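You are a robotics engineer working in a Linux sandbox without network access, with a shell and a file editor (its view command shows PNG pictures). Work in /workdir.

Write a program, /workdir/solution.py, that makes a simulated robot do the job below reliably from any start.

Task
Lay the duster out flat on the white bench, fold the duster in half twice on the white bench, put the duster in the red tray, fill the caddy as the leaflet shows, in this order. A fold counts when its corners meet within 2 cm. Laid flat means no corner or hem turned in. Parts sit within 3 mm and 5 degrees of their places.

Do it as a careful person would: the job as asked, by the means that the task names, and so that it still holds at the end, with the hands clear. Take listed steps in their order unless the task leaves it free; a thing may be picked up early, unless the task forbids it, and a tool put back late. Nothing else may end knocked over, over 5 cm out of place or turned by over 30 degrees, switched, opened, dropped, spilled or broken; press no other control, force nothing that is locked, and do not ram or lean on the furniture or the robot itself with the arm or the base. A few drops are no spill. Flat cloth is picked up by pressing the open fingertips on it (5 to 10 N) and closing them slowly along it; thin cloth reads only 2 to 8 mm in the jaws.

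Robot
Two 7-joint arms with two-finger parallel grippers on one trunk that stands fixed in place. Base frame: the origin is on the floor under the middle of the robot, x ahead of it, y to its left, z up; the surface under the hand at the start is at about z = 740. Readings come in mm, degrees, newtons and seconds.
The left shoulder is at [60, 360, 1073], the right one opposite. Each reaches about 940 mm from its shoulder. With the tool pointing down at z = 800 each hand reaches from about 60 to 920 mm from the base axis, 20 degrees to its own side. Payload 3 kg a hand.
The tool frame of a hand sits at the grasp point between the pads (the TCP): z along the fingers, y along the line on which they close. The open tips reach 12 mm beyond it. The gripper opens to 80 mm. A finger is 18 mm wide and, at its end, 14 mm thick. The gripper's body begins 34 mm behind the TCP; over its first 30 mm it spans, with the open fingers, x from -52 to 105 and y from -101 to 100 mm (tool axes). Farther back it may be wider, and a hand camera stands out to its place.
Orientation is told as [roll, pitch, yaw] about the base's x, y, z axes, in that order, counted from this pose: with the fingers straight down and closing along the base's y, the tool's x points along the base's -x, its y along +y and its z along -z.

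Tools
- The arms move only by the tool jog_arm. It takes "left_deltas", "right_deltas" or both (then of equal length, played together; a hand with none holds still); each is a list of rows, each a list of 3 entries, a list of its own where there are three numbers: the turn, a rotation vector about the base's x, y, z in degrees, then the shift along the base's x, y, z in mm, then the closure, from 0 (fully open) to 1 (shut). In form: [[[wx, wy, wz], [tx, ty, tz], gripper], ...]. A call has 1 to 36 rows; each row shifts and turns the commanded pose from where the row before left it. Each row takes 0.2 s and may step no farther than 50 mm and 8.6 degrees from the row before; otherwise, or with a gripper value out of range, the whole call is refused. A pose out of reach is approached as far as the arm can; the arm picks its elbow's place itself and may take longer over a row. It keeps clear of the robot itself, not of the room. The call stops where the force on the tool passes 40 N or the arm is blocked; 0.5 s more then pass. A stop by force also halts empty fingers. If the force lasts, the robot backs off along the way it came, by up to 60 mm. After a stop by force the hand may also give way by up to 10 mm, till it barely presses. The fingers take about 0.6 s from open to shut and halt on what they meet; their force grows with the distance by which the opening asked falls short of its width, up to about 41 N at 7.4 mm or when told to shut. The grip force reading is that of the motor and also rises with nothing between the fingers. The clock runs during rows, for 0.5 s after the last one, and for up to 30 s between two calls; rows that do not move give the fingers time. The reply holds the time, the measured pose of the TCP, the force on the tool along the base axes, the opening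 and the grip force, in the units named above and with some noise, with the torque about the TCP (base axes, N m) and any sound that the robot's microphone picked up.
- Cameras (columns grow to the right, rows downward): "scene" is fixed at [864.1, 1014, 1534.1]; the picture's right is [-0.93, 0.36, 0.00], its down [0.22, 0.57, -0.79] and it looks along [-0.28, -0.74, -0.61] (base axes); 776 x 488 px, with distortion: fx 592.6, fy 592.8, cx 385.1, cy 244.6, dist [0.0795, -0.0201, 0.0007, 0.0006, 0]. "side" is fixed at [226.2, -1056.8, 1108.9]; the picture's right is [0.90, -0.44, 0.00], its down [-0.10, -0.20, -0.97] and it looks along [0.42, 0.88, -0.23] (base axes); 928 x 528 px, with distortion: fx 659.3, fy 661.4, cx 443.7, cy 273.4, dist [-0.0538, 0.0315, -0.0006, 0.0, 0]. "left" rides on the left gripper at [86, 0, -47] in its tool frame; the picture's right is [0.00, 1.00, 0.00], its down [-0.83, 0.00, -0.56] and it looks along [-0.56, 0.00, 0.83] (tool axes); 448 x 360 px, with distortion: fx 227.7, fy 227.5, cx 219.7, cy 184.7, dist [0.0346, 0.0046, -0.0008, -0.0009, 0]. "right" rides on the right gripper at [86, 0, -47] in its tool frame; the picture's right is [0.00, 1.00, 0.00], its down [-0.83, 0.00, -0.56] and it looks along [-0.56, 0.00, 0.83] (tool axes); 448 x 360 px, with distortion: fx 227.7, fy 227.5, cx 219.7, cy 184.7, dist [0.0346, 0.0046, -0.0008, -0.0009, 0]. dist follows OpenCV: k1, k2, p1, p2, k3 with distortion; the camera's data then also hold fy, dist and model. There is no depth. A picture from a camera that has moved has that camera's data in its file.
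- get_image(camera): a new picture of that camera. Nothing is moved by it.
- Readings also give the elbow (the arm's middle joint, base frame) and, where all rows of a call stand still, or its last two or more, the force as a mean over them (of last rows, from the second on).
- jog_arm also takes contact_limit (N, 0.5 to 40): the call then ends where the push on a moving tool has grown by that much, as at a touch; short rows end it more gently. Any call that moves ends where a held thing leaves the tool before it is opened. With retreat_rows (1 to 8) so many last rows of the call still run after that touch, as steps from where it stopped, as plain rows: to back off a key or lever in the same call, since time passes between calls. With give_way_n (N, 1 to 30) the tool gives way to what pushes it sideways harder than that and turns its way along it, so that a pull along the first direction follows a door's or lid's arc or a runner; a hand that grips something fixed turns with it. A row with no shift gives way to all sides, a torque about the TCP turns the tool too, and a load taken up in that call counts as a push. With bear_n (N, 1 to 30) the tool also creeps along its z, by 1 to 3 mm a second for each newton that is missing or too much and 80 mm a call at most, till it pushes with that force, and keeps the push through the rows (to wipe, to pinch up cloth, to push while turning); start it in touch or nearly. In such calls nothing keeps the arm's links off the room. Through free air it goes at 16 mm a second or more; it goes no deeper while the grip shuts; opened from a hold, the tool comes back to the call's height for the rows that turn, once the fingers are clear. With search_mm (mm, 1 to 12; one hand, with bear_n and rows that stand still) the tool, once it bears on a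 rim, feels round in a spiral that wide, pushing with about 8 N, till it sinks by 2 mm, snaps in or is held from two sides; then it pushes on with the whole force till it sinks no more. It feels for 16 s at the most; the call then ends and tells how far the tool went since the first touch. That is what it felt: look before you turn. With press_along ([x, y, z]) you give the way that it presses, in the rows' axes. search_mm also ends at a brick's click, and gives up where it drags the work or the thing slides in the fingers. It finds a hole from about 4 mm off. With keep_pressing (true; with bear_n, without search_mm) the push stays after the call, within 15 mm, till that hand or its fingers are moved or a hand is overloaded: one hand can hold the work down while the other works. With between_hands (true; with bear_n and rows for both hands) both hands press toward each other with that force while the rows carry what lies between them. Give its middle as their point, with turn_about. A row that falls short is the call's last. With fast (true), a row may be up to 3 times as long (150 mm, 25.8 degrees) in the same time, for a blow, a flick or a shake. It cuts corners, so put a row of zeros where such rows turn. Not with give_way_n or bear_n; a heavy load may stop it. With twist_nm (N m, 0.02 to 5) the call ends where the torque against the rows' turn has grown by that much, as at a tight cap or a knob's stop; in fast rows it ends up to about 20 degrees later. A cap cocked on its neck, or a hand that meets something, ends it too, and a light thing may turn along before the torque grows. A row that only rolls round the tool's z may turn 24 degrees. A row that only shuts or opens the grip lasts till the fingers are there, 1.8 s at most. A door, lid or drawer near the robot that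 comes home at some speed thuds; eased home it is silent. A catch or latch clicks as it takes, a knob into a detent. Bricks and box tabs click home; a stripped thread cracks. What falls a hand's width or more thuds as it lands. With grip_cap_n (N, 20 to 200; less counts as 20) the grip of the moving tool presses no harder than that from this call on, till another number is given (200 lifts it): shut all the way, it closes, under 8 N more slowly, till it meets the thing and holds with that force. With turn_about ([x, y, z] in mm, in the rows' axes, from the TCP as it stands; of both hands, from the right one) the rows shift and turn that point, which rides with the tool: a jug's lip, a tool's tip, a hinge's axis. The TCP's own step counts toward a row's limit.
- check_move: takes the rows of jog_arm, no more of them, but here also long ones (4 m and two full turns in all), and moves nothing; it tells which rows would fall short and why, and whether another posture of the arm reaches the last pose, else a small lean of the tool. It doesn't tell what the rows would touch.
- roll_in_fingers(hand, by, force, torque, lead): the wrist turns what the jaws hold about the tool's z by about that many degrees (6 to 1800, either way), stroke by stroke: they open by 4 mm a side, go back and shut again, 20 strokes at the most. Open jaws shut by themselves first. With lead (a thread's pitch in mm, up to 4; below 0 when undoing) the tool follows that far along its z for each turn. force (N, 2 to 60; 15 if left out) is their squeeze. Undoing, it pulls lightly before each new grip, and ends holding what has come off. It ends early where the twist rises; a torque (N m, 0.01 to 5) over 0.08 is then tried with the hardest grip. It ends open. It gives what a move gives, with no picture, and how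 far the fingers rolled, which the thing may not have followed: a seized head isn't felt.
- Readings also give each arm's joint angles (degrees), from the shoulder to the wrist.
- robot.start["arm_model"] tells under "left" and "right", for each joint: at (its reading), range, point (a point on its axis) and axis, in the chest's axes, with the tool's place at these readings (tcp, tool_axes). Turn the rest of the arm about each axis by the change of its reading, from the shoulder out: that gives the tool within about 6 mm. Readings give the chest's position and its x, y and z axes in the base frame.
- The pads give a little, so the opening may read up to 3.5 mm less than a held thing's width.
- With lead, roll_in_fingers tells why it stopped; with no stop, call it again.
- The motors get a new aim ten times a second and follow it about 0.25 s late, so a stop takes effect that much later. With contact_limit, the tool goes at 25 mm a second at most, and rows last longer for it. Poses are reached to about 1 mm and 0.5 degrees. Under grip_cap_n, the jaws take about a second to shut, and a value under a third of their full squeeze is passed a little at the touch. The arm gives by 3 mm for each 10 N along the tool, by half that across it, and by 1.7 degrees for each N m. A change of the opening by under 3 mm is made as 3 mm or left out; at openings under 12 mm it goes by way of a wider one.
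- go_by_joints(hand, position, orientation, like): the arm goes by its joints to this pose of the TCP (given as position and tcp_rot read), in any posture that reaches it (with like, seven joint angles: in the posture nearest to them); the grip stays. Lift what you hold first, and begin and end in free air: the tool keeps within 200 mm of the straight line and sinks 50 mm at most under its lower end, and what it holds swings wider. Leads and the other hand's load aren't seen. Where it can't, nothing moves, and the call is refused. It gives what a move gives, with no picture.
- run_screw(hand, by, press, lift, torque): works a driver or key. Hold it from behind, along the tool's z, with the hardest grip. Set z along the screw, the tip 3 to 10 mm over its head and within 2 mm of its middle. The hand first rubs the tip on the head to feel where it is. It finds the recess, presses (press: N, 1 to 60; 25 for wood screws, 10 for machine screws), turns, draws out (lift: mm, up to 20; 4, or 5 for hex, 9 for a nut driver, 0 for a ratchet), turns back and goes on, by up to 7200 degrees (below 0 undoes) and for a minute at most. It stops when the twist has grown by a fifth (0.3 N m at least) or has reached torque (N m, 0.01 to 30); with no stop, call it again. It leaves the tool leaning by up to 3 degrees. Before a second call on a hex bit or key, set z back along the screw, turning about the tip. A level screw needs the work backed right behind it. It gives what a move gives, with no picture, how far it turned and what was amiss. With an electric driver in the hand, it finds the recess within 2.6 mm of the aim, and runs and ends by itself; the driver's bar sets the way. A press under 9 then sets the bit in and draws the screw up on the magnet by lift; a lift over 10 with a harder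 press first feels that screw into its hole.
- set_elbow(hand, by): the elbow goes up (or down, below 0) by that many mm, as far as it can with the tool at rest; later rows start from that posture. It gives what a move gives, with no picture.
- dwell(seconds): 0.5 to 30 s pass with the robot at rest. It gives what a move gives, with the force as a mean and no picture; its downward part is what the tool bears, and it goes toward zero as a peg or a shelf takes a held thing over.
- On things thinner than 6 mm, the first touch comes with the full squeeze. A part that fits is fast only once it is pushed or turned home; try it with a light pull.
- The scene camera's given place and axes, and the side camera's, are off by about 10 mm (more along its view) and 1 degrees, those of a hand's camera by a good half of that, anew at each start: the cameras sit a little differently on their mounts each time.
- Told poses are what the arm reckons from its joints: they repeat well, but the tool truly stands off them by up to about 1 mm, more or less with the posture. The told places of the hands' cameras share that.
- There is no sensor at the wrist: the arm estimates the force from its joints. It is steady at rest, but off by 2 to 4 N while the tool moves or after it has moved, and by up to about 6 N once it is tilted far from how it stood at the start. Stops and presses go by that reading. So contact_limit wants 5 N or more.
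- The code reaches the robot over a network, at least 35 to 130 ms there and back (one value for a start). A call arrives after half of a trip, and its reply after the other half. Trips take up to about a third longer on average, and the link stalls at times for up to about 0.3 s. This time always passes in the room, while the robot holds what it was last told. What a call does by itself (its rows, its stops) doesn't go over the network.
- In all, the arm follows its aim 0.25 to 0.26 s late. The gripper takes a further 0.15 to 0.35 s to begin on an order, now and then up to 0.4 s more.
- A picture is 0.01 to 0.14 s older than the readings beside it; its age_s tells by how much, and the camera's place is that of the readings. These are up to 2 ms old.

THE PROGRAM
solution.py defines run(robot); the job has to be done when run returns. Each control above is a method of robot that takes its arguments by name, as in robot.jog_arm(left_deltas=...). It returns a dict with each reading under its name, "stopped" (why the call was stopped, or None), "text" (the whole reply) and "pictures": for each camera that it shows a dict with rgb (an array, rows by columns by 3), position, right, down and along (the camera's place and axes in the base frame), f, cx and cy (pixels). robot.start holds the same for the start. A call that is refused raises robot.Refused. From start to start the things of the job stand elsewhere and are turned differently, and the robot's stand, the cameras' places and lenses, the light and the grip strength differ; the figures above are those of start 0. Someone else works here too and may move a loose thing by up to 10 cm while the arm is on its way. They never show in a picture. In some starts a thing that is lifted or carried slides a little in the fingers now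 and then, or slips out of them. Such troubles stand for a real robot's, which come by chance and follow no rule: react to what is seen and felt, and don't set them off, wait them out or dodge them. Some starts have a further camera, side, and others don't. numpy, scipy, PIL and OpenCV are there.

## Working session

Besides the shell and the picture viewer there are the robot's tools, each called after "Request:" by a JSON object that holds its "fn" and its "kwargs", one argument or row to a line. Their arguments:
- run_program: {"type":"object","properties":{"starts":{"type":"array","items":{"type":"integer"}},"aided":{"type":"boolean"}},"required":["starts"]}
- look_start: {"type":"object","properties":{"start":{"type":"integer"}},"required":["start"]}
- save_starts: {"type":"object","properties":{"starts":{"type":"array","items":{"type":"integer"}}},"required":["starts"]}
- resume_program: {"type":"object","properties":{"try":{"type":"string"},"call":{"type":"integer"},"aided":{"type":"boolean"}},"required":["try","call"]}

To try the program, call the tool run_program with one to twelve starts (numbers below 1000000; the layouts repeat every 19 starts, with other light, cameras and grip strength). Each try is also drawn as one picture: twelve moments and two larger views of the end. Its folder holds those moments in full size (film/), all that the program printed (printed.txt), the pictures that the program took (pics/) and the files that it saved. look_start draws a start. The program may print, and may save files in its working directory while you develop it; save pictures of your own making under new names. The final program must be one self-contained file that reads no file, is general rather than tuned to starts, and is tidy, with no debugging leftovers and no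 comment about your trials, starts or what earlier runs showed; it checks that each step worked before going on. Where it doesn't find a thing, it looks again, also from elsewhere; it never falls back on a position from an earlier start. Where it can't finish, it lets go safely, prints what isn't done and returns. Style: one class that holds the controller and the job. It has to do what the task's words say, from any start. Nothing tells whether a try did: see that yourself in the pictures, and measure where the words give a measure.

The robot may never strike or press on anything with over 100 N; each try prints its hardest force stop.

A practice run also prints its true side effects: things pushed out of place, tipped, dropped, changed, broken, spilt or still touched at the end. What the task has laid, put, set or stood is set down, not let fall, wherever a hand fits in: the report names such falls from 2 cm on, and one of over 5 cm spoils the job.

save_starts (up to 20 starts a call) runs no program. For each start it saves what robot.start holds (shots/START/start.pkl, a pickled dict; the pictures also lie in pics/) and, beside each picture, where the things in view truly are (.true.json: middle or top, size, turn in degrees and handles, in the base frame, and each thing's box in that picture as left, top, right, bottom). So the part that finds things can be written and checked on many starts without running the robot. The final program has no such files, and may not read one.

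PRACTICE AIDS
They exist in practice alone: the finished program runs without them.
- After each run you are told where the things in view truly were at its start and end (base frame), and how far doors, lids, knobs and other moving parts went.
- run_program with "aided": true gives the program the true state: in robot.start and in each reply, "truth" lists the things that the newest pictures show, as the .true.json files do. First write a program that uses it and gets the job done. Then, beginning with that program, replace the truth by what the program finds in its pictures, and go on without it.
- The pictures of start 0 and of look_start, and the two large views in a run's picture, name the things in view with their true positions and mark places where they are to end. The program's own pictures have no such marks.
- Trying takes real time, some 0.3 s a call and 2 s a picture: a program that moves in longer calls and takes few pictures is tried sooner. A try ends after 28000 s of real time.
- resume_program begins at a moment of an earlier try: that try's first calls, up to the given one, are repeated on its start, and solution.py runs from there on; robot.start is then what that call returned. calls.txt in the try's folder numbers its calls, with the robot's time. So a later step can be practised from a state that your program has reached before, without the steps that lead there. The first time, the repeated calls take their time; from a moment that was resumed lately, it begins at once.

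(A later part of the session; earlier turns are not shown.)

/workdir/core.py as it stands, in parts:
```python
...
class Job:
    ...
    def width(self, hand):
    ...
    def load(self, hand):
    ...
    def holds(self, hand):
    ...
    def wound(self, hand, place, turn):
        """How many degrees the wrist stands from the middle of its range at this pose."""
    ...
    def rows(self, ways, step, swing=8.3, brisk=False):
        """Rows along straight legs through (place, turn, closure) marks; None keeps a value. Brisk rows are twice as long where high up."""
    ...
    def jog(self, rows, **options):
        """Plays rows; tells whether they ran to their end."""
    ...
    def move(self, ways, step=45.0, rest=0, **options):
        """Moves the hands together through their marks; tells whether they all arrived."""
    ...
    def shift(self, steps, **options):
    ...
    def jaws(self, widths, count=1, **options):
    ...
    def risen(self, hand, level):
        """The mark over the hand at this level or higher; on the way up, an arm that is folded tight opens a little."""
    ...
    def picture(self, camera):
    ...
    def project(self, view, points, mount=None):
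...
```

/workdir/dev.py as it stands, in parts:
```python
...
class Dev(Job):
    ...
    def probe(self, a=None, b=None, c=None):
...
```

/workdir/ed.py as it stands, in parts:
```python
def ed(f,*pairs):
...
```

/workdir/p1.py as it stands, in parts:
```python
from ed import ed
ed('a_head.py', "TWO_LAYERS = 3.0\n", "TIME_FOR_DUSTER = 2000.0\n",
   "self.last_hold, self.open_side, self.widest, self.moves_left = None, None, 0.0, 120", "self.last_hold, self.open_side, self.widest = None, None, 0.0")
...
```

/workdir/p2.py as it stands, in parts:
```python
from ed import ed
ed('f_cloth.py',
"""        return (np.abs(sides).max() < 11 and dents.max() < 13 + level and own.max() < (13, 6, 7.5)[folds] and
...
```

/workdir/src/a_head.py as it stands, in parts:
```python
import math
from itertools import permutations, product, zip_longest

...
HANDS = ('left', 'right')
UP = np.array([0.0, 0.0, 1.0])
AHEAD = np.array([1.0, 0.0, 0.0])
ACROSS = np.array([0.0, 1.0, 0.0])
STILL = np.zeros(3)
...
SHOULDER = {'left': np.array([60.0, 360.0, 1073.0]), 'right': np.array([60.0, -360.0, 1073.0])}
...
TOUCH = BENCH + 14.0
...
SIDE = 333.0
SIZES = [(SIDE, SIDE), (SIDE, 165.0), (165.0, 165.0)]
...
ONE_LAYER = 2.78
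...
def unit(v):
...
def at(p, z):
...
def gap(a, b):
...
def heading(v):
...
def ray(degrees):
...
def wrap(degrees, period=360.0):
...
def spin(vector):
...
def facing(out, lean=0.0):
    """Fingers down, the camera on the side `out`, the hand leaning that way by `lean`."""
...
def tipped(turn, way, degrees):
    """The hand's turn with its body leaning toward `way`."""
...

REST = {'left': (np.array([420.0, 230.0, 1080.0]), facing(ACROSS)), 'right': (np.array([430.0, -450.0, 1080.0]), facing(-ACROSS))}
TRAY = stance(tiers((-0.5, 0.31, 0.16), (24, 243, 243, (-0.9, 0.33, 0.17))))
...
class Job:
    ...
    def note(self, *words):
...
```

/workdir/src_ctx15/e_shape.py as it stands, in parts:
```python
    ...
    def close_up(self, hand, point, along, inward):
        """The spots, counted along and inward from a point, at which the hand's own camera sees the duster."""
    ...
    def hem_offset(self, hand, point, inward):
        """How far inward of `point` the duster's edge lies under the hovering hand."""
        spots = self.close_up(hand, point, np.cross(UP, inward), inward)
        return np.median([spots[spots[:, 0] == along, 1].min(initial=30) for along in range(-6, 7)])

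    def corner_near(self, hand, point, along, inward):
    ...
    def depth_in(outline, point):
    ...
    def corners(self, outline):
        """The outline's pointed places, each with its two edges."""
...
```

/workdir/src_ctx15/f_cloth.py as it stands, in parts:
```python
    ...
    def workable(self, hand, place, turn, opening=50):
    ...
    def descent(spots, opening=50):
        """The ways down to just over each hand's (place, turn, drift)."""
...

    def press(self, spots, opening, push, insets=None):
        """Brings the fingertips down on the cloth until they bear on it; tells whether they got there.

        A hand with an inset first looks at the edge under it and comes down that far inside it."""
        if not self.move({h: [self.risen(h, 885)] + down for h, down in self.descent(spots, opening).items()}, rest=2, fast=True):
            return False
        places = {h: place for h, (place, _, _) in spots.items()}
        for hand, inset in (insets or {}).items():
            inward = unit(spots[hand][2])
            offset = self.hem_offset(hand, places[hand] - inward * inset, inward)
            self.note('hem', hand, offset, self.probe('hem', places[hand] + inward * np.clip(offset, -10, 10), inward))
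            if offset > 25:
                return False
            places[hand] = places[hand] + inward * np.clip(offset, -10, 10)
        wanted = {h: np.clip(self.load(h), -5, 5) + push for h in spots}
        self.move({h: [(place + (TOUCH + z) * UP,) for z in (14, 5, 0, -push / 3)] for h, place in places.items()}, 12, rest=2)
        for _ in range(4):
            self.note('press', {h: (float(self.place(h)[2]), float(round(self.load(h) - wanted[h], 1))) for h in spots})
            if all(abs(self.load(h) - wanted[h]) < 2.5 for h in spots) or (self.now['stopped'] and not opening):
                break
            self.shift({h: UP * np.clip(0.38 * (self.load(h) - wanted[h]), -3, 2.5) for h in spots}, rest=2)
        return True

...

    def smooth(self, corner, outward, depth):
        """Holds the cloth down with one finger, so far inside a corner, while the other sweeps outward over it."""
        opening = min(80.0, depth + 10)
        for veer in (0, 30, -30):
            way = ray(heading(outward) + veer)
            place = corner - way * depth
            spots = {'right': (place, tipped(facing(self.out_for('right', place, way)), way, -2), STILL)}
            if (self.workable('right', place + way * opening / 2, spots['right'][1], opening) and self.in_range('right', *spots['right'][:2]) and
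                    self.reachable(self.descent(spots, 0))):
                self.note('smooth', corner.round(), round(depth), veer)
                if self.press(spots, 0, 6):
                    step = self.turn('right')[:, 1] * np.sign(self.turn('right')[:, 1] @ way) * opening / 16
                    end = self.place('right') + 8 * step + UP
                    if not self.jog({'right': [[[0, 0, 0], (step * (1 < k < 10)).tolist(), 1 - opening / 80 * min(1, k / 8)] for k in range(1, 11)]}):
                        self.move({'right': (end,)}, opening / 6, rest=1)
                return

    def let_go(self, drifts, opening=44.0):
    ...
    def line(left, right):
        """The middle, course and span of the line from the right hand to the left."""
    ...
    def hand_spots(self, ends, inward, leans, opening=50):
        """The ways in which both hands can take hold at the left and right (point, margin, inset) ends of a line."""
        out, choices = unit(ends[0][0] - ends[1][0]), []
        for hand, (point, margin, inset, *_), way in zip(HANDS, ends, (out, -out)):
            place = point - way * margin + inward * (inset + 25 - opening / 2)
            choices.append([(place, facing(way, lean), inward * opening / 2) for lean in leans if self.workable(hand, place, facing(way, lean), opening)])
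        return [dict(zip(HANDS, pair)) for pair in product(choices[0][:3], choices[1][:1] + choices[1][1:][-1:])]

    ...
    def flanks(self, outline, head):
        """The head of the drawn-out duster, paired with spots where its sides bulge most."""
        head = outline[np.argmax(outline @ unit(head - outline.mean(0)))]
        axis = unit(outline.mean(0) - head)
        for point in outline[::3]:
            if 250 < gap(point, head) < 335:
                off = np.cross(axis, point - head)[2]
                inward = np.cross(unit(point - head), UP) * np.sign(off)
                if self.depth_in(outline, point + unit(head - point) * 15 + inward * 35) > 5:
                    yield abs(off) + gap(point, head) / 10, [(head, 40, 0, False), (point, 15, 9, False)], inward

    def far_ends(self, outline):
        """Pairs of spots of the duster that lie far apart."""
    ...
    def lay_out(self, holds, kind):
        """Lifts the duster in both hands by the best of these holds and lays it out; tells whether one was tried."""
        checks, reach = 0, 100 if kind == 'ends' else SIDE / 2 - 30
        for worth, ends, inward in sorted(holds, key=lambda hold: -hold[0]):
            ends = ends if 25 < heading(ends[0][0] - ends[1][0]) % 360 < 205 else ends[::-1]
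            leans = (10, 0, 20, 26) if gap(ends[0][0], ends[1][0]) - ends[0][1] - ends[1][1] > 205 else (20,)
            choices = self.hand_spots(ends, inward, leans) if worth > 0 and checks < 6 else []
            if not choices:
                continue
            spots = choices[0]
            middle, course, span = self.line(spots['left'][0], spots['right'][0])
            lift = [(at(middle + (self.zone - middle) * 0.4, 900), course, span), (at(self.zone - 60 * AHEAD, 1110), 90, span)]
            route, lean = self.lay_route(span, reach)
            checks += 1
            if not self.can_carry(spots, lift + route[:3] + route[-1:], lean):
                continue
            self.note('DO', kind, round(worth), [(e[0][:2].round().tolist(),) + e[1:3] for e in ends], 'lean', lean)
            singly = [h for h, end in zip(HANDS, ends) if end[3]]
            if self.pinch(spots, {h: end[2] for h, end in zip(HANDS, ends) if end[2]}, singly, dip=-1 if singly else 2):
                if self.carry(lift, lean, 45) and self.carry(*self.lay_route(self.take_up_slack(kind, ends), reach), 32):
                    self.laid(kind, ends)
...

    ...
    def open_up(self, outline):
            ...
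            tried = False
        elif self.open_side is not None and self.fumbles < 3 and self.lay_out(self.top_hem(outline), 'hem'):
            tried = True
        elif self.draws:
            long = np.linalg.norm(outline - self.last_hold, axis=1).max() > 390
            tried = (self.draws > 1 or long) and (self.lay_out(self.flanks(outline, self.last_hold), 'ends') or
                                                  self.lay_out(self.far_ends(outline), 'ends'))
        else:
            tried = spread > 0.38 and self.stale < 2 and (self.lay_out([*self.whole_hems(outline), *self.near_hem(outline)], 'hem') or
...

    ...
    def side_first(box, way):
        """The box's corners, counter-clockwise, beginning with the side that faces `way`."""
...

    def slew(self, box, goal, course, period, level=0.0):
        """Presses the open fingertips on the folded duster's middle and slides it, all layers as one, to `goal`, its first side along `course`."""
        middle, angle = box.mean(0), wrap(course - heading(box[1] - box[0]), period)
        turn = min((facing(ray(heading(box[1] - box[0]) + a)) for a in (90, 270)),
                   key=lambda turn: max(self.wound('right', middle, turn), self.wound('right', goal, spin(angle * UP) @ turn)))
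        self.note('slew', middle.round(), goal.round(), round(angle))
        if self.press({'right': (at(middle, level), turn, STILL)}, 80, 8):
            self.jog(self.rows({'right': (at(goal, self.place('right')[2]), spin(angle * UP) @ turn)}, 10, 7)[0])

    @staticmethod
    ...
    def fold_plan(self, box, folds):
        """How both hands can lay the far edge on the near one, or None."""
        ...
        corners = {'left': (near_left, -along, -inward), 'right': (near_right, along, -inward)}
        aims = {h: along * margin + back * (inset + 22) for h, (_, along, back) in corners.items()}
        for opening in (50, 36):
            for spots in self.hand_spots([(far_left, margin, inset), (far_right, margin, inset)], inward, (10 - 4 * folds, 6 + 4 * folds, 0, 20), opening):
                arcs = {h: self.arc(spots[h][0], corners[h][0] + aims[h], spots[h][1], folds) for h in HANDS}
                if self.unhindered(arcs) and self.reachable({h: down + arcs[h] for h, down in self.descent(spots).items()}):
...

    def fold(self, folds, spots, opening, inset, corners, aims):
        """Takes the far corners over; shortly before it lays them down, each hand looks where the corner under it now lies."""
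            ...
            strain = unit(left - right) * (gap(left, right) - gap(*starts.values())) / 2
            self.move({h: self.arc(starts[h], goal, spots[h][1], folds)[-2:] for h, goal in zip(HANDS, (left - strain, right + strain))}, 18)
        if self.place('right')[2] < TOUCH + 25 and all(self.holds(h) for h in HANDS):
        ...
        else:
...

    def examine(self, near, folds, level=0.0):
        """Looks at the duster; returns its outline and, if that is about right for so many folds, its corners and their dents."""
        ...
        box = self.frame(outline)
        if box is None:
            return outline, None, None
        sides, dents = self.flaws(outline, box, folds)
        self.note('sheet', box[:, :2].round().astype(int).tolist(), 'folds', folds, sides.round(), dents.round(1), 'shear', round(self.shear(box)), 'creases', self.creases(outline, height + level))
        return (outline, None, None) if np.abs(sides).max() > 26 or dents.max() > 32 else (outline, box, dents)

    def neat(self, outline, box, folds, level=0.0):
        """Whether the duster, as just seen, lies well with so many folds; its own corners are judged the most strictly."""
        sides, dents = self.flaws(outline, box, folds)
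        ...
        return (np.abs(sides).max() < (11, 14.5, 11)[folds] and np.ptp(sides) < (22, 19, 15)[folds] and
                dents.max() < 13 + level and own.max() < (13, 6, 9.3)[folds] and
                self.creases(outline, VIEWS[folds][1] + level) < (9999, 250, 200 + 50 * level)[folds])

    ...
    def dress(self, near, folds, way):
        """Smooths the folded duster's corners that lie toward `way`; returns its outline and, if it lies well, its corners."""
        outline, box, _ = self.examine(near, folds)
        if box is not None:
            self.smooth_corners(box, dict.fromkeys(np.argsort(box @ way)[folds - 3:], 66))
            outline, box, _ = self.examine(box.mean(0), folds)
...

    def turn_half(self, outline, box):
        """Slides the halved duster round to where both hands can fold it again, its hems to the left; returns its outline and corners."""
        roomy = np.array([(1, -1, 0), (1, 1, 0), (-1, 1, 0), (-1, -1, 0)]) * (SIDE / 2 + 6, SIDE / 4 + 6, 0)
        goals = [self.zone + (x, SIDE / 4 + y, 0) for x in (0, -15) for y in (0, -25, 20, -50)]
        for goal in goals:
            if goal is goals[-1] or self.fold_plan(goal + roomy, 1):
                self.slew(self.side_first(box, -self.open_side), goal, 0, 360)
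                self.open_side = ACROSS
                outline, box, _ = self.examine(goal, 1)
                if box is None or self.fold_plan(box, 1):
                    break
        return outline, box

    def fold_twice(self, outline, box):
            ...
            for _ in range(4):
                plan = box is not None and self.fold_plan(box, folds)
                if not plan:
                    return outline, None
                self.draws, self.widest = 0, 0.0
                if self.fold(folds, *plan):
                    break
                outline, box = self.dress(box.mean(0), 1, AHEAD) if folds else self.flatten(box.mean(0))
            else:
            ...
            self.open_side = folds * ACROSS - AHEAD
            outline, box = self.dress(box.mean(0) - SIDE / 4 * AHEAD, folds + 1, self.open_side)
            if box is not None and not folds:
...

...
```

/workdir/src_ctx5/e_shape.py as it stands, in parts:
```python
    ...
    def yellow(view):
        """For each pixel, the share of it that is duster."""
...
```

```bash
cd /workdir && cat src/c_see.py && cat m5.py && cat e26.py | head -60
```

```text
    # ---------------------------------------------------------------- cameras

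    def picture(self, camera):
        shot = self.robot.get_image(camera=camera)['pictures'][camera]
        view = {'camera': camera, 'rgb': np.asarray(shot['rgb']), 'place': np.array(shot['position'], float),
                'axes': np.column_stack([shot['right'], shot['down'], shot['along']]),
                'focal': np.array([shot['f'], shot.get('fy', shot['f'])]), 'centre': np.array([shot['cx'], shot['cy']]),
                'dist': np.array(shot.get('dist', np.zeros(5)), float)}
        return self.toned(view)

    def toned(self, view):
        """Adds each pixel's tone against the bench, whose shading is fitted as a smooth field."""
        soft = cv2.GaussianBlur(view['rgb'].astype(np.float32), (0, 0), 0.7) + 4
        rows, columns = np.indices(soft.shape[:2])
        x, y = columns / soft.shape[1] - 0.5, rows / soft.shape[0] - 0.5
        terms = np.stack([np.ones_like(x), x, y, x * x, x * y, y * y], -1)
        u, v = columns[:CLEAR_ROWS:6, ::6].ravel(), rows[:CLEAR_ROWS:6, ::6].ravel()
        ground, light, basis = self.on_level(view, np.column_stack([u, v]), BENCH), np.log(soft[v, u]), terms[v, u]
        grey = np.ptp(light, axis=1) < 0.3
        likely = grey & (ground[:, 0] > 250) & (ground[:, 0] < 950) & (np.abs(ground[:, 1]) < 620)
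        likely = likely if likely.sum() > 50 else np.ones_like(grey)
        keep = likely & (light.mean(1) > np.percentile(light[likely].mean(1), 75) - 0.25)
        for _ in range(3):
            field = np.linalg.solve(basis[keep].T @ basis[keep] + np.diag([1e-6] + [0.3] * 5), basis[keep].T @ light[keep])
            keep = likely & (np.abs(light - basis @ field).max(1) < 0.15)
        red, green, blue = np.moveaxis(soft / np.exp(terms @ field), -1, 0)
        total = red + green + blue
        tones = np.stack([np.log(total / 3), (red - green) / total, ((red + green) / 2 - blue) / total], -1)
        return dict(view, soft=soft, tones=tones.astype(np.float32))

    def lens(self, view, mount=None):
        """The camera's place and axes, corrected by what is known of its mount."""
        mount = self.mount[view['camera']] if mount is None else mount
        return view['place'] + view['axes'] @ mount[:3], view['axes'] @ spin(mount[3:])

    def project(self, view, points, mount=None):
        place, axes = self.lens(view, mount)
        local = (np.asarray(points, float) - place) @ axes
        depth = np.maximum(local[..., 2], 1e-3)
        x, y = np.clip(local[..., 0] / depth, -3, 3), np.clip(local[..., 1] / depth, -3, 3)
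        k1, k2, p1, p2, k3 = view['dist']
        r2 = np.minimum(x * x + y * y, 2.5)
        radial = 1 + r2 * (k1 + r2 * (k2 + r2 * k3))
        return np.stack([x * radial + 2 * p1 * x * y + p2 * (r2 + 2 * x * x),
                         y * radial + p1 * (r2 + 2 * y * y) + 2 * p2 * x * y], -1) * view['focal'] + view['centre']

    def on_level(self, view, pixels, z):
        """Where the lines of sight through these pixels meet the level z."""
        (fx, fy), (cx, cy) = view['focal'], view['centre']
        flat = cv2.undistortPoints(np.asarray(pixels, float).reshape(-1, 1, 2), np.array([[fx, 0, cx], [0, fy, cy], [0, 0, 1]]), view['dist'])
        place, axes = self.lens(view)
        lines = np.column_stack([flat[:, 0], np.ones(len(flat))]) @ axes.T
        return place + lines * ((z - place[2]) / np.minimum(lines[:, 2], -1e-3))[:, None]

    def tones_at(self, view, points):
        """The tones seen at these points, and which of them lie in the picture clear of the fingers."""
        u, v = np.moveaxis(np.rint(self.project(view, points)).astype(int), -1, 0)
        seen = (u >= 0) & (u < view['rgb'].shape[1]) & (v >= 0) & (v < CLEAR_ROWS)
        return view['tones'][v * seen, u * seen], seen

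    @staticmethod
    def aim(target, out, distance, slant=0.0):
        """The hand pose whose camera sees `target` clear of the fingers, from `slant` degrees toward `out`."""
        turn = facing(out, slant - 24)
        toward = spin(slant * np.cross(UP, unit(at(out, 0)))) @ UP
        return target + toward * distance - turn @ CAMERA, turn

    # ---------------------------------------------------------------- finding things

    @staticmethod
    def yellow(view, least=0.17):
        """For each pixel, the share of it that is duster."""
        red, green, blue = np.moveaxis(cv2.GaussianBlur(view['rgb'].astype(np.float32), (0, 0), 0.8), -1, 0)
        chroma = np.minimum(red, green) - blue
        sure = (chroma > least * (red + green + blue + 35)) & (green > 0.68 * red) & (green < 1.15 * red)
        sure = cv2.erode(sure.astype(np.uint8), np.ones((3, 3), np.uint8)).astype(np.float32)
        weight = cv2.blur(sure, (9, 9))
        level = cv2.blur(chroma * sure, (9, 9)) / np.maximum(weight, 1e-4)
        return np.where(weight > 0.02, np.maximum(np.clip(chroma / np.maximum(level, 1), 0, 1), sure), 0).astype(np.float32)

    @staticmethod
    def red(view):
        return view['tones'][..., 1] * 2.5

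    def patch(self, view, colour, height):
        """The outline of the largest patch of a colour on the bench, counter-clockwise with a point every 2 mm."""
        fine = cv2.resize(colour(view), None, fx=3, fy=3, interpolation=cv2.INTER_CUBIC)
        best, most, (low, high) = None, 7000.0, self.bench_area(0)
        for contour in cv2.findContours((fine > 0.5).astype(np.uint8), cv2.RETR_EXTERNAL, cv2.CHAIN_APPROX_NONE)[0]:
            if len(contour) > 200:
                points = self.on_level(view, (contour[:, 0] - 1.0) / 3, BENCH + height)[:, :2]
                size = cv2.contourArea(points.astype(np.float32))
                if size > most and np.all((low < points.mean(0)) & (points.mean(0) < high)):
                    best, most = points, size
        return None if best is None else evenly(np.mean([np.roll(best, k, 0) for k in range(-3, 4)], 0), 2.0)

    def likeness(self, views, marks, poses):
        """How well the marks match the pictures at each of these poses, from 0 to 1."""
        cos, sin = np.cos(np.radians(poses[:, 2:])), np.sin(np.radians(poses[:, 2:]))
        points, normals = (np.stack([cos * m[:, 0] - sin * m[:, 1], sin * m[:, 0] + cos * m[:, 1], 0 * cos + m[:, 2]], -1) for m in (marks, marks[:, 3:]))
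        points += np.column_stack([poses[:, :2], np.full(len(poses), BENCH)])[:, None]
        colour = np.hypot(marks[:, 7], marks[:, 8])
        spread = np.column_stack([0.07 + 0.28 * np.abs(marks[:, 6]) + colour, 0.016 + 0.27 * np.abs(marks[:, 7:9])])
        weight = np.maximum(marks[:, 9], 0) * (1 + 30 * colour)
        total, cover = 0.0, 0.15 * len(views)
        for view in views:
            tones, seen = self.tones_at(view, points)
            match = np.exp(-0.5 * (((tones - marks[:, 6:9]) / spread) ** 2).sum(-1)) * seen
            front = (normals * unit(self.lens(view)[0] - points)).sum(-1)
            own = weight * np.maximum(front - 0.15, 0)
            ring = (marks[:, 9] < 0) & (front < 0.15)
            share = (own * seen).sum(1) / (own.sum(1) + 1e-9)
            total = total + (own * match).sum(1) / (own.sum(1) + 1e-9) - 0.8 * share * (ring * match).sum(1) / (ring.sum(1) + 1e-9)
            cover = cover + share
        return total / cover

    def search(self, views, thing, low, high, step, taken=None):
        """The best pose of a thing in a region, away from the points `taken`, with its likeness."""
        cells = np.stack(np.meshgrid(np.arange(low[0], high[0], step), np.arange(low[1], high[1], step), [thing['yaws'][len(thing['yaws']) // 2]]), -1).reshape(-1, 3)
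        if taken is not None:
            cells = cells[cKDTree(taken[:, :2]).query(cells[:, :2], distance_upper_bound=20)[0] > 16]
        if not len(cells):
            return np.r_[low[:2], 0], 0.0
        cells = cells[np.argsort(-self.likeness(views, thing['key'], cells))[:250 if step < 10 else 700]]
        poses = np.array([(x, y, yaw) for x, y, _ in cells for yaw in thing['yaws']], float)
        turning = len(thing['yaws']) > 1
        moves = np.array([(x, y, yaw) for x in (-step, 0, step) for y in (-step, 0, step) for yaw in ((-12, 0, 12) if turning else (0,))])
        for scale in (0.5, 0.3, 0.15):
            poses = (poses[np.argsort(-self.likeness(views, thing['marks'], poses))[:6], None] + moves * scale).reshape(-1, 3)
        scores = self.likeness(views, thing['marks'], poses)
        return poses[np.argmax(scores)], scores.max()

    def edges(self, view, thing, pose, reach):
        """Points on the thing's rim as seen, their outward directions, and the brightness steps found next to them."""
        hull = thing['hull']
        pixels = self.project(view, posed(hull, pose))
        ring = cv2.convexHull(pixels.astype(np.float32), returnPoints=False)[:, 0]
        points, normals = [], []
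        for a, b in zip(ring, np.roll(ring, -1)):
            step = pixels[b] - pixels[a]
            count = int(np.clip(np.linalg.norm(step) / 3, 1, 60))
            trim = 0.06 if count > 4 else 0.0
            points += [hull[a] + (hull[b] - hull[a]) * (trim + (1 - 2 * trim) * (k + 0.5) / count) for k in range(count)]
            normals += [unit([step[1], -step[0]])] * count
        points, normals = np.array(points), np.array(normals)
        spots = self.project(view, posed(points, pose))
        offsets = np.arange(-reach - 1, reach + 1.1, 0.5)
        probes = (spots[:, None] + normals[:, None] * offsets[:, None]).astype(np.float32)
        colours = cv2.remap(view['soft'], probes[..., 0], probes[..., 1], cv2.INTER_LINEAR)
        slope = (colours[:, 4:] - colours[:, :-4]).sum(2)
        marks = thing['marks'][thing['marks'][:, 9] > 0]
        if marks[0, 6] > 0:
            slope *= np.where(points[:, 2] > thing['height'] - 1, -1, 1)[:, None] if thing['upright'] else 1
        peak = np.clip(np.argmax(slope * np.exp(-(offsets[2:-2] / reach) ** 2 / 2), 1), 1, slope.shape[1] - 2)
        before, top, after = (slope[np.arange(len(peak)), peak + k] for k in (-1, 0, 1))
        shift = offsets[2 + peak] + 0.25 * np.clip((after - before) / np.maximum(2 * top - before - after, 1e-3), -2, 2)
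        keep = (top > 22) & (spots > 3).all(1) & (spots[:, 0] < view['rgb'].shape[1] - 4) & (spots[:, 1] < CLEAR_ROWS + 8)
        return points[keep], normals[keep], (spots + normals * shift[:, None])[keep]

    @staticmethod
    def pads(views):
        """The middles of the two open finger pads, which are dark in all of a hand's pictures."""
        light = np.max([view['soft'][CLEAR_ROWS - 15:].sum(2) for view in views], 0)
        dark = cv2.morphologyEx((light < 0.45 * np.median(light)).astype(np.uint8), cv2.MORPH_OPEN, np.ones((5, 5), np.uint8))
        _, _, stats, middles = cv2.connectedComponentsWithStats(dark)
        largest = 1 + np.argsort(-stats[1:, cv2.CC_STAT_AREA])[:2]
        return sorted((middles[largest] + (0, CLEAR_ROWS - 15)).tolist())

    def settle(self, views, thing, pose, reaches=(5, 3, 2), hand=None):
        """Fits the thing's rim to the pictures, and a hand's camera mount with it; also tells each view's agreement."""
        values = np.r_[pose, 0.0, self.mount[hand] if hand else []]
        pads = self.pads(views) if hand else []
        for reach in reaches:
            found = [self.edges(view, thing, values[:3], reach) for view in views]

            def misfits(x):
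                return [((self.project(view, posed(points, x), x[4:] if hand else None) - steps) * normals).sum(1) + x[3]
                        for view, (points, normals, steps) in zip(views, found)]

            def misfit(x):
                own = [] if len(pads) < 2 else [self.project(views[0], views[0]['place'] + PADS @ views[0]['axes'].T, x[4:]) - pads] * 30
                return np.concatenate(misfits(x) + [np.ravel(own) / 4, (x[:3] - pose) * 0.01, x[3:4] * 2, x[4:] * np.array([0.04] * 3 + [0.5] * 3)[:len(x) - 4]])

            values = least_squares(misfit, values, loss='cauchy', f_scale=reach / 5).x
            if hand:
                self.mount[hand] = values[4:]
        return values[:3], np.array([np.mean(np.abs(m) < 0.8) if len(m) > 8 else np.nan for m in misfits(values)])

    def label_side(self, views, pose):
        """The caddy's pose, turned about as when last seen or, at first, so that its dark empty pockets lie where they should."""
        if 'caddy' in self.things:
            return pose + (0, 0, 180 * (abs(wrap(pose[2] - self.things['caddy'][1][2])) > 90))
        rims = np.array([at(POCKETS[name], RIM) + ray(a) * PARTS[name]['girth'] * 0.42
                         for name in PARTS if PARTS[name]['round'] for a in range(0, 360, 20)])

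        def lightness(candidate):
            return np.mean(np.concatenate([tones[seen, 0] for tones, seen in (self.tones_at(v, posed(rims, candidate)) for v in views)]))

        return min((pose, pose + [0, 0, 180]), key=lightness)

    def bench_edge(self, views, start, way):
        """How far the bench's top reaches from `start` along `way`."""
        runs = np.arange(0.0, 500.0, 4.0)
        points = at(start, BENCH) + runs[:, None, None] * way + np.linspace(-110, 110, 12)[:, None] * np.cross(UP, way)
        dark, count = 0, 0
        for view in views:
            tones, seen = self.tones_at(view, points)
            dark = dark + (seen & (tones[..., 0] < -0.4) & (np.abs(tones[..., 2]) < 0.06) & (tones[..., 1] < 0.06)).sum(1)
            count = count + seen.sum(1)
        ends = np.flatnonzero((dark > 0.55 * count) | (count == 0))
        return runs[ends[0] if len(ends) else -1] - 10

from g4 import *
from core import *
for d in sorted(glob.glob('runs/050_*')):
    for v in load(d):
        if v['last']=='layer':
            R=v['turn']; out=R[:,1]*np.sign(R[0,1])
            Y=Job.yellow(v,0.075); r=[]
            for ya,yb,za,zb in ((7,15,14,19),(9,17,13.5,17),(5,11,16,22)):
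                y,z=np.meshgrid(np.arange(ya,yb,0.5)+v['width']/2,np.arange(za,zb,0.5))
                P=v['tcp']+9*R[:,0]+y[...,None]*out+z[...,None]*R[:,2]
                r.append((cv2.remap(Y,proj(v,P).astype(np.float32),None,cv2.INTER_LINEAR)>0.5).mean())
            print(d[14:],v['n'],np.round(r,2))

class Exp(Dev):
    def corners_now(j):
        return np.array(j.T['duster']['own_corners'], float)
    def error(j, folds):
        c = j.corners_now()[:, :2]; d = np.linalg.norm(c[:, None] - c, axis=2)
        return d.max() if folds == 2 else (d + 999 * np.eye(4)).min(1).max()
    def open_up(j, outline):
        j.scoop = float(j.rng.choice([0, 2]))
        return super().open_up(outline)
    def fold(j, folds, *plan):
        j.dips = float(j.rng.choice([0, 2])), float(j.rng.choice([3, 5]))
        return super().fold(folds, *plan)
    def laid(j, kind, start):
        if kind in ('pinched', 'placed'):
            j.last = kind
            j.picture('right')
            j.last = None
            j.note('STAGE', kind, j.corners_now().astype(int).tolist(), [j.place(h).round().astype(int).tolist() for h in HANDS], [j.width(h) for h in HANDS])
    def slanted(j, corner, outs, tag):
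        for out in outs:
            for hand in ('right', 'left'):
                pose = j.aim(at(corner, BENCH + 8), ray(out), 170, 40)
                way = {hand: [j.risen(hand, 900), (at(pose[0], 900), pose[1], 0.0), (pose[0],)]}
                if j.in_range(hand, *pose) and j.wound(hand, *pose) < 150 and j.clearance(*pose, 80, j.skins()) > 10 and j.reachable(way):
                    if hand == 'left': j.move({'right': [j.risen('right', 950), REST['right']]}, fast=True)
                    j.move(way, rest=1, fast=True); j.last = tag; j.picture(hand); j.last = None
                    j.note('slanted', tag, hand, out)
                    if hand == 'left': j.move({'left': [j.risen('left', 950), REST['left']]}, fast=True)
                    return
        j.note('slanted none', tag)
    def neat(j, outline, box, folds, level=0.0):
        seen = super().neat(outline, box, folds, level)
        if not folds: return seen
        e = j.error(folds); j.note('VERDICT', folds, level, seen, 'true %.0f' % e, 'fumbles', j.fumbles, j.corners_now().astype(int).tolist())
        if seen and folds == 2 and not level:
            j.slanted(box[np.argmax(box @ j.open_side)], (135, 180), 'slant2')
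        if seen and folds == 1:
            for corner in box[np.argsort(box @ j.open_side)[-2:]]:
                j.slanted(corner, (180,), 'slant1')
        return seen
    bad = rough = 0
    def hem_offset(j, hand, point, inward):
        o = super().hem_offset(hand, point, inward)
        j.bad = j.bad + 1 if abs(o) > 12 else 0
        if j.bad > 5 and j.now['time'] < 500: raise TimeUp('hem')
        return o
    def move(j, ways, step=45.0, rest=0, **options):
        ok = super().move(ways, step, rest, **options)
        if 'fast' in options:
            j.rough = j.rough + 1 if not ok else max(0, j.rough - 0.25)
            if j.rough > 3 and j.now['time'] < 300: raise TimeUp('fast')
        return ok
def run(robot):
    j = Exp(robot)
    guarded(j, 4500, j.work)
```

```bash
cd /workdir && cat > ed16.py <<'EOF'
from ed import ed
import re
s = open('src/f_cloth.py').read()
a = s.index("    def press(self, spots, opening, push, insets=None):")
b = s.index("    def smooth(self, corner, outward, depth):")
s = s[:a] + '''    def bear(self, places, opening, push):
        """Brings the hovering fingertips down on the cloth until they bear on it."""
        wanted = {h: np.clip(self.load(h), -5, 5) + push for h in places}
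        self.move({h: [(place + (TOUCH + z) * UP,) for z in (14, 5, 0, -push / 3)] for h, place in places.items()}, 12, rest=2)
        for _ in range(4):
            self.note('press', {h: (float(self.place(h)[2]), float(round(self.load(h) - wanted[h], 1))) for h in places})
            if all(abs(self.load(h) - wanted[h]) < 2.5 for h in places) or (self.now['stopped'] and not opening):
                break
            self.shift({h: UP * np.clip(0.38 * (self.load(h) - wanted[h]), -3, 2.5) for h in places}, rest=2)

    def press(self, spots, opening, push, insets=()):
        """Takes the hands to their spots and bears on the cloth there; tells whether they got there.

        A hand with an inset first looks at the edge under it and comes down that far inside it."""
        ways = {h: [REST[h]] for h in HANDS} | self.descent(spots, opening)
        if not self.move({h: [self.risen(h, 885)] + way for h, way in ways.items()}, rest=2, fast=True):
            return False
        places = {h: place for h, (place, _, _) in spots.items()}
        for hand in insets:
            inward = unit(spots[hand][2])
            step = self.hem_offset(hand, places[hand] - inward * insets[hand], inward)
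            self.note('hem', hand, None if step is None else (round(step @ inward, 1), round(np.cross(inward, step)[2], 1), self.probe('hem', places[hand] + step, inward)))
            if step is None:
                return False
            places[hand] = places[hand] + step
        self.bear(places, opening, push)
        return True

    def gather(self, drifts, opening):
        """Shuts the bearing fingers while each tool goes along its drift, and lifts what they took a little."""
        self.jog({h: [[[0, 0, 0], (drift / 6 * (k < 7)).tolist(), min(1.0, 1 - opening / 80 * (1 - k / 6))] for k in range(1, 10)]
                  for h, drift in drifts.items()})
        if max(self.width(h) for h in drifts) > 5:
            self.jaws(dict.fromkeys(drifts, 0))
        self.move({h: (self.place(h) + 20 * UP, None, 1.0) for h in drifts}, rest=1)
        self.note('pinched', {h: self.width(h) for h in drifts})

    def put_back(self, drifts, opening):
        self.shift({h: -12 * UP for h in drifts})
        self.let_go({h: -drift for h, drift in drifts.items()}, opening)

    def pinch(self, spots, insets=(), singly=(), wholly=(), push=8, opening=50, dip=0.0):
        """Presses the open fingertips on the cloth and gathers it; tells whether every hand holds what it should.

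        At an edge, the finger that travels is lower by the angle `dip`. The hands in `singly` have to take one layer
        only, those in `wholly` all layers, for which they dip more. After a failure the next bite is made to differ."""
        self.fumbles += 1
        drifts = {h: drift for h, (_, _, drift) in spots.items()}
        dipped = {h: (place, tipped(turn, -drift, dip * (h in insets) + 2.5 * (h in wholly)), drift) for h, (place, turn, drift) in spots.items()}
        if not self.press(dipped, opening, push, insets):
            return False
        self.gather(drifts, opening)
        for hand, harder in product(wholly, (4, 8)):
            if self.holds(hand) and not self.layer_left(hand, drifts[hand]):
                break
            self.put_back({hand: drifts[hand]}, opening)
            self.bear({hand: at(self.place(hand), 0)}, opening, push + harder)
            self.gather({hand: drifts[hand]}, opening)
        thick = any(self.width(h) > ONE_LAYER for h in singly)
        if all(self.holds(h) for h in spots) and not thick:
            self.fumbles, self.bite = 0, 0
            return True
        self.bite += 3 * (self.bite < 8)
        self.stale += thick
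        self.put_back(drifts, opening - 6)
        return False

''' + s[b:]
open('src/f_cloth.py', 'w').write(s)

ed('f_cloth.py',
'''        """The ways in which both hands can take hold at the left and right (point, margin, inset) ends of a line."""
        out, choices = unit(ends[0][0] - ends[1][0]), []
        for hand, (point, margin, inset, *_), way in zip(HANDS, ends, (out, -out)):
            place = point - way * margin + inward * (inset + 25 - opening / 2)
            choices.append([(place, facing(way, lean), inward * opening / 2) for lean in leans if self.workable(hand, place, facing(way, lean), opening)])
''',
'''        """The ways in which both hands, each with one of its leans, can take hold at the (point, margin, inset) ends of a line."""
        out, choices = unit(ends[0][0] - ends[1][0]), []
        for hand, (point, margin, inset, *_), way, own in zip(HANDS, ends, (out, -out), leans):
            place = point - way * margin + inward * (inset + 25 - opening / 2)
            choices.append([(place, facing(way, lean), inward * opening / 2) for lean in own if self.workable(hand, place, facing(way, lean), opening)])
''',
"choices = self.hand_spots(ends, inward, leans) if", "choices = self.hand_spots(ends, inward, (leans, leans)) if",
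"[(head, 40, 0, False), (point, 15, 9, False)], inward", "[(head, 40, 0, False), flank], inward",
"""                if self.depth_in(outline, point + unit(head - point) * 15 + inward * 35) > 5:
""", """                flank = (point + inward * 33, 15, 0, False) if self.fumbles else (point, 15, 9, False)
                if self.depth_in(outline, flank[0] + unit(head - point) * 15 + inward * (25 + flank[2])) > 5:
""",
"elif self.open_side is not None and self.fumbles < 3 and", "elif self.open_side is not None and self.fumbles < 2 and",
"""            long = np.linalg.norm(outline - self.last_hold, axis=1).max() > 390
            tried = (self.draws > 1 or long) and (self.lay_out(self.flanks(outline, self.last_hold), 'ends') or
                                                  self.lay_out(self.far_ends(outline), 'ends'))
""", """            ready = self.fumbles < 2 and (self.draws > 1 or np.linalg.norm(outline - self.last_hold, axis=1).max() > 390)
            tried = ready and (self.lay_out(self.flanks(outline, self.last_hold), 'ends') or self.lay_out(self.far_ends(outline), 'ends'))
""",
'''    def slew(self, box, goal, course, period, level=0.0):
        """Presses the open fingertips on the folded duster's middle and slides it, all layers as one, to `goal`, its first side along `course`."""
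        middle, angle = box.mean(0), wrap(course - heading(box[1] - box[0]), period)
        turn = min((facing(ray(heading(box[1] - box[0]) + a)) for a in (90, 270)),
                   key=lambda turn: max(self.wound('right', middle, turn), self.wound('right', goal, spin(angle * UP) @ turn)))
        self.note('slew', middle.round(), goal.round(), round(angle))
        if self.press({'right': (at(middle, level), turn, STILL)}, 80, 8):
            self.jog(self.rows({'right': (at(goal, self.place('right')[2]), spin(angle * UP) @ turn)}, 10, 7)[0])
''',
'''    def slew(self, box, goal, course, period, level=0.0, lead=0.0):
        """Presses the open fingertips on the duster, so far ahead of its middle, and slides it to `goal`, its first side along `course`."""
        swing, ahead = spin(wrap(course - heading(box[1] - box[0]), period) * UP), unit(goal - box.mean(0)) * lead
        start, end = box.mean(0) + ahead, goal + swing @ ahead
        far = {h: max(gap(p, SHOULDER[h]) for p in (start, end)) for h in HANDS}
        hand = 'left' if far['left'] < 750 and min(gap(p, SHOULDER['right']) for p in (start, end)) < 470 else 'right'
        turn = min((facing(ray(heading(box[1] - box[0]) + a)) for a in (90, 270)),
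                   key=lambda turn: max(self.wound(hand, start, turn), self.wound(hand, end, swing @ turn)))
        self.note('slew', hand, start.round(), end.round(), round(heading(swing[:, 0])))
        if self.press({hand: (at(start, level), turn, STILL)}, 80, 8):
            pose = at(end, self.place(hand)[2]), swing @ turn
            for _ in range(3):
                if self.jog(self.rows({hand: pose}, 10, 7)[0]):
                    break
''',
"(inset + 22) for h", "(inset + 22 - 3 * folds) for h",
"""        for opening in (50, 36):
            for spots in self.hand_spots([(far_left, margin, inset), (far_right, margin, inset)], inward, (10 - 4 * folds, 6 + 4 * folds, 0, 20), opening):
""", """        leans = ((0, 6, 10, 20), (10, 6, 0, 20)) if folds else ((10, 6, 0, 20),) * 2
        for opening in (50, 36):
            for spots in self.hand_spots([(far_left, margin, inset), (far_right, margin, inset)], inward, leans, opening):
""",
"zip(HANDS, (left - strain, right + strain))}, 18)", "zip(HANDS, (left - strain * (1 - folds), right + strain * (1 + folds)))}, 18)",
"own.max() < (13, 6, 9.3)[folds]", "own.max() < (13, 7.2, 9.3)[folds]",
"(9999, 250, 200 + 50 * level)[folds]", "(9999, 250, 450 + 30 * level)[folds]",
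"""        \"\"\"Smooths the folded duster's corners that lie toward `way`; returns""", """        \"\"\"Smooths the two corners of the folded duster that lie toward `way`; returns""",
"dict.fromkeys(np.argsort(box @ way)[folds - 3:], 66)", "dict.fromkeys(np.argsort(box @ way)[-2:], 66)",
"folds + 1, self.open_side)", "folds + 1, self.open_side - AHEAD)",
'''    def turn_half(self, outline, box):
        """Slides the halved duster round to where both hands can fold it again, its hems to the left; returns its outline and corners."""
        roomy = np.array([(1, -1, 0), (1, 1, 0), (-1, 1, 0), (-1, -1, 0)]) * (SIDE / 2 + 6, SIDE / 4 + 6, 0)
        goals = [self.zone + (x, SIDE / 4 + y, 0) for x in (0, -15) for y in (0, -25, 20, -50)]
        for goal in goals:
            if goal is goals[-1] or self.fold_plan(goal + roomy, 1):
                self.slew(self.side_first(box, -self.open_side), goal, 0, 360)
                self.open_side = ACROSS
                outline, box, _ = self.examine(goal, 1)
                if box is None or self.fold_plan(box, 1):
                    break
        return outline, box
''',
'''    def folding_places(self, folds):
        """The middles and courses at which the duster, with so many folds, has room to be folded again."""
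        roomy = np.array([(1, -1, 0), (1, 1, 0), (-1, 1, 0), (-1, -1, 0)]) * (np.array(SIZES[folds] + (0,)) / 2 + 6)
        for course, x, y in product((0, 12, 22), (0, -15), (0, -25, 20, -50)):
            goal = self.zone + (x, folds * SIDE / 4 + y, 0)
            if self.fold_plan(goal + roomy @ spin(course * UP).T, folds):
                yield goal, course
        yield self.zone + (0, folds * SIDE / 4, 0), 0

    def turn_half(self, outline, box):
        """Slides the halved duster round to where both hands can fold it again, its hems to the left; returns its outline and corners."""
        for goal, course in islice(self.folding_places(1), 3):
            self.slew(np.roll(box, 2 * ((box[0] - box[3]) @ (ACROSS - AHEAD) > 0), 0), goal, course, 360)
            self.open_side = ACROSS
            outline, box, _ = self.examine(goal, 1)
            if box is None or (abs(unit(box[1] - box[0])[0]) > 0.85 and self.fold_plan(box, 1)):
                return outline, box
        return outline, None
''',
"""                plan = box is not None and self.fold_plan(box, folds)
                if not plan:
                    return outline, None
                self.draws, self.widest = 0, 0.0
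                if self.fold(folds, *plan):
                    break
""", """                if box is None:
                    return outline, None
                self.draws, self.widest, plan = 0, 0.0, self.fold_plan(box, folds)
                if plan and self.fold(folds, *plan):
                    break
                if not plan:
                    self.slew(box, *next(self.folding_places(folds)), 90 * (1 + folds), lead=70 * (1 - folds))
""",
)
ed('a_head.py', "from itertools import permutations", "from itertools import islice, permutations", "np.array([430.0, -450.0, 1080.0])", "np.array([440.0, -510.0, 1080.0])")
ed('e_shape.py',
'''        """How far inward of `point` the duster's edge lies under the hovering hand."""
        spots = self.close_up(hand, point, np.cross(UP, inward), inward)
        return np.median([spots[spots[:, 0] == along, 1].min(initial=30) for along in range(-6, 7)])
''',
'''        """The step from `point` to the edge under the hovering hand, and along it if its corner is blunt; None if no edge shows."""
        along = np.cross(UP, inward) * np.sign(np.cross(inward, UP) @ self.turn(hand)[:, 0])
        spots = self.close_up(hand, point, along, inward)
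        depths = np.array([spots[spots[:, 0] == column, 1].min(initial=30) for column in range(-7, 29)])
        shown = np.flatnonzero(depths < 25)[:14]
        if len(shown) < 8:
            return None
        return inward * np.clip(np.percentile(depths[shown], 40), -20, 10) + along * min(shown[0] / 2, 12)

    def layer_left(self, hand, inward):
        """Whether cloth still lies under the outer finger of a hand that has just gathered an edge up."""
        view, turn = self.picture(hand), self.turn(hand)
        grid = np.stack(np.meshgrid(np.arange(7, 15, 0.5) + self.width(hand) / 2, np.arange(14, 19, 0.5)), -1)
        points = self.place(hand) + 9 * turn[:, 0] + grid @ np.array([-turn[:, 1] * np.sign(turn[:, 1] @ inward), turn[:, 2]])
        share = np.mean(cv2.remap(self.yellow(view, 0.075), self.project(view, points).astype(np.float32), None, cv2.INTER_LINEAR) > 0.5)
        self.note('layer_left', round(share, 2))
        return share > 0.2
''')
EOF
cp -r src src_ctx16a && python3 ed16.py && sed -n '/def flanks/,/def far_ends/p' src/f_cloth.py && cat t18.py && grep -n "press(\|pinch(" src/g_caddy.py src/d_survey.py; python3 --version
```

```text
    def flanks(self, outline, head):
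        """The head of the drawn-out duster, paired with spots where its sides bulge most."""
        head = outline[np.argmax(outline @ unit(head - outline.mean(0)))]
        axis = unit(outline.mean(0) - head)
        for point in outline[::3]:
            if 250 < gap(point, head) < 335:
                off = np.cross(axis, point - head)[2]
                inward = np.cross(unit(point - head), UP) * np.sign(off)
                flank = (point + inward * 33, 15, 0, False) if self.fumbles else (point, 15, 9, False)
                if self.depth_in(outline, flank[0] + unit(head - point) * 15 + inward * (25 + flank[2])) > 5:
                    yield abs(off) + gap(point, head) / 10, [(head, 40, 0, False), flank], inward

    def far_ends(self, outline):
import pickle, sys, numpy as np, traceback, os
exec(open('solution.py').read())
from truth import truth
class Fake:
    Refused = ValueError
    def __init__(s, st): s.start = dict(st); s.now = dict(st); s.now['stopped']=None; s.now['text']=''; s.w = 4.5; s.rows = 0; s.calls = 0
    def check_move(s, **k): return {'text': 'ok'}
    def get_image(s, **k): return {}
    def jog_arm(s, **k):
        n = dict(s.now); s.calls += 1
        for h in HANDS:
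            for w, t, g in k.get(h + '_deltas', []):
                f = 3 if k.get('fast') else 1; s.rows += 1 / len([1 for x in HANDS if x + '_deltas' in k])
                assert np.linalg.norm(t) <= 50.01 * f and np.linalg.norm(w) <= 8.61 * f and 0 <= g <= 1, (w, t, g)
                n[h+'_position'] = (np.array(n[h+'_position']) + t).tolist()
                R = spin(w) @ Rotation.from_euler('xyz', n[h+'_tcp_rot'], degrees=True).as_matrix()
                n[h+'_tcp_rot'] = Rotation.from_matrix(R).as_euler('xyz', degrees=True).tolist()
                n[h+'_grip_width'] = max(s.w, 80 * (1 - g))
        s.now = n; return n
def rect(c, w, h, sh=0): return evenly(np.array([[c[0]+w/2, c[1]-h/2+sh], [c[0]+w/2, c[1]+h/2+sh], [c[0]-w/2, c[1]+h/2-sh], [c[0]-w/2, c[1]-h/2-sh]]), 2.0)
for i in range(19):
    F = Fake(pickle.load(open('shots/%d/start.pkl' % i, 'rb'))); j = Exp(F); logs = []
    j.note = lambda *a: logs.append(a) if a else None
    j.T.update(truth(i)); B = j.T['white bench_top']['top']; j.near_edge, j.right_edge = B[0] - 340, B[1] - 590
    j.things['tray'] = TRAY, np.array([B[0] - 150, B[1] - 325, 0]); j.things['caddy'] = CADDY, j.true('caddy')
    for k in PARTS:
        if j.true(k) is not None: j.things[k] = UPRIGHT[k], j.true(k)
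    j.picture = lambda h: None; j.close_up = lambda *a: np.zeros((0, 2)); j.creases = lambda *a: 0; j.error = lambda f: 5; j.hem_offset = lambda *a: 1.0; j.corner_near = lambda h, p, *a: p; j.see_tray = lambda *a: (j.things['tray'][1], None)
    def take(name, side, lean): F.w = PARTS[name]['neck']; j.jaws({'left': 0}); return True
    j.take = take; j.see_parts = lambda *a: logs.append(('LOOK',))
    def slide(g): j.things['tray'] = TRAY, np.array(g, float)
    j.slide_tray = slide
    j.plan_bench(); j.clear_zone(None); F.w = 4.5; slide(j.parking); z = j.zone
    spot = np.array([z[0] + 160, j.parking[1], 0]); start = spot + (150 + SIDE / 4) * (ACROSS - AHEAD)
    seq = [rect(z, 333, 333, 6), rect(z, 333, 333), rect(z - 83 * AHEAD, 166, 333), rect(z - 83 * AHEAD, 166, 333), rect(z + 83 * ACROSS, 333, 166)] + [rect(z + (-83, 83, 0), 166, 166)] * 2 + [rect(start, 166, 166), rect(spot, 166, 166)]
    j.see_duster = lambda *a: seq.pop(0)
    try:
        ok = j.stow(j.fold_duster(z)); slide(j.parking); F.w = 2.0; j.open_up(rect(z - 83 * AHEAD, 166, 333))
    except Exception: traceback.print_exc(); ok = None
    print(i, z.round(), ok, [(a[1], a[2][:2].tolist()) for a in logs if a[0] == 'ASIDE'], [(a[0], a[1], a[3], a[5], a[6]) if a[0] == 'FOLDING' else a[:4] if a[0] == 'DO' and i < 2 else a[0] for a in logs if a[0] in ('DO', 'FOLDING', 'square_up', 'draw_out', 'LOOK', 'NOFOLD', 'slanted none', 'SHORT')], round(F.rows), F.calls)
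Python 3.13.15
```

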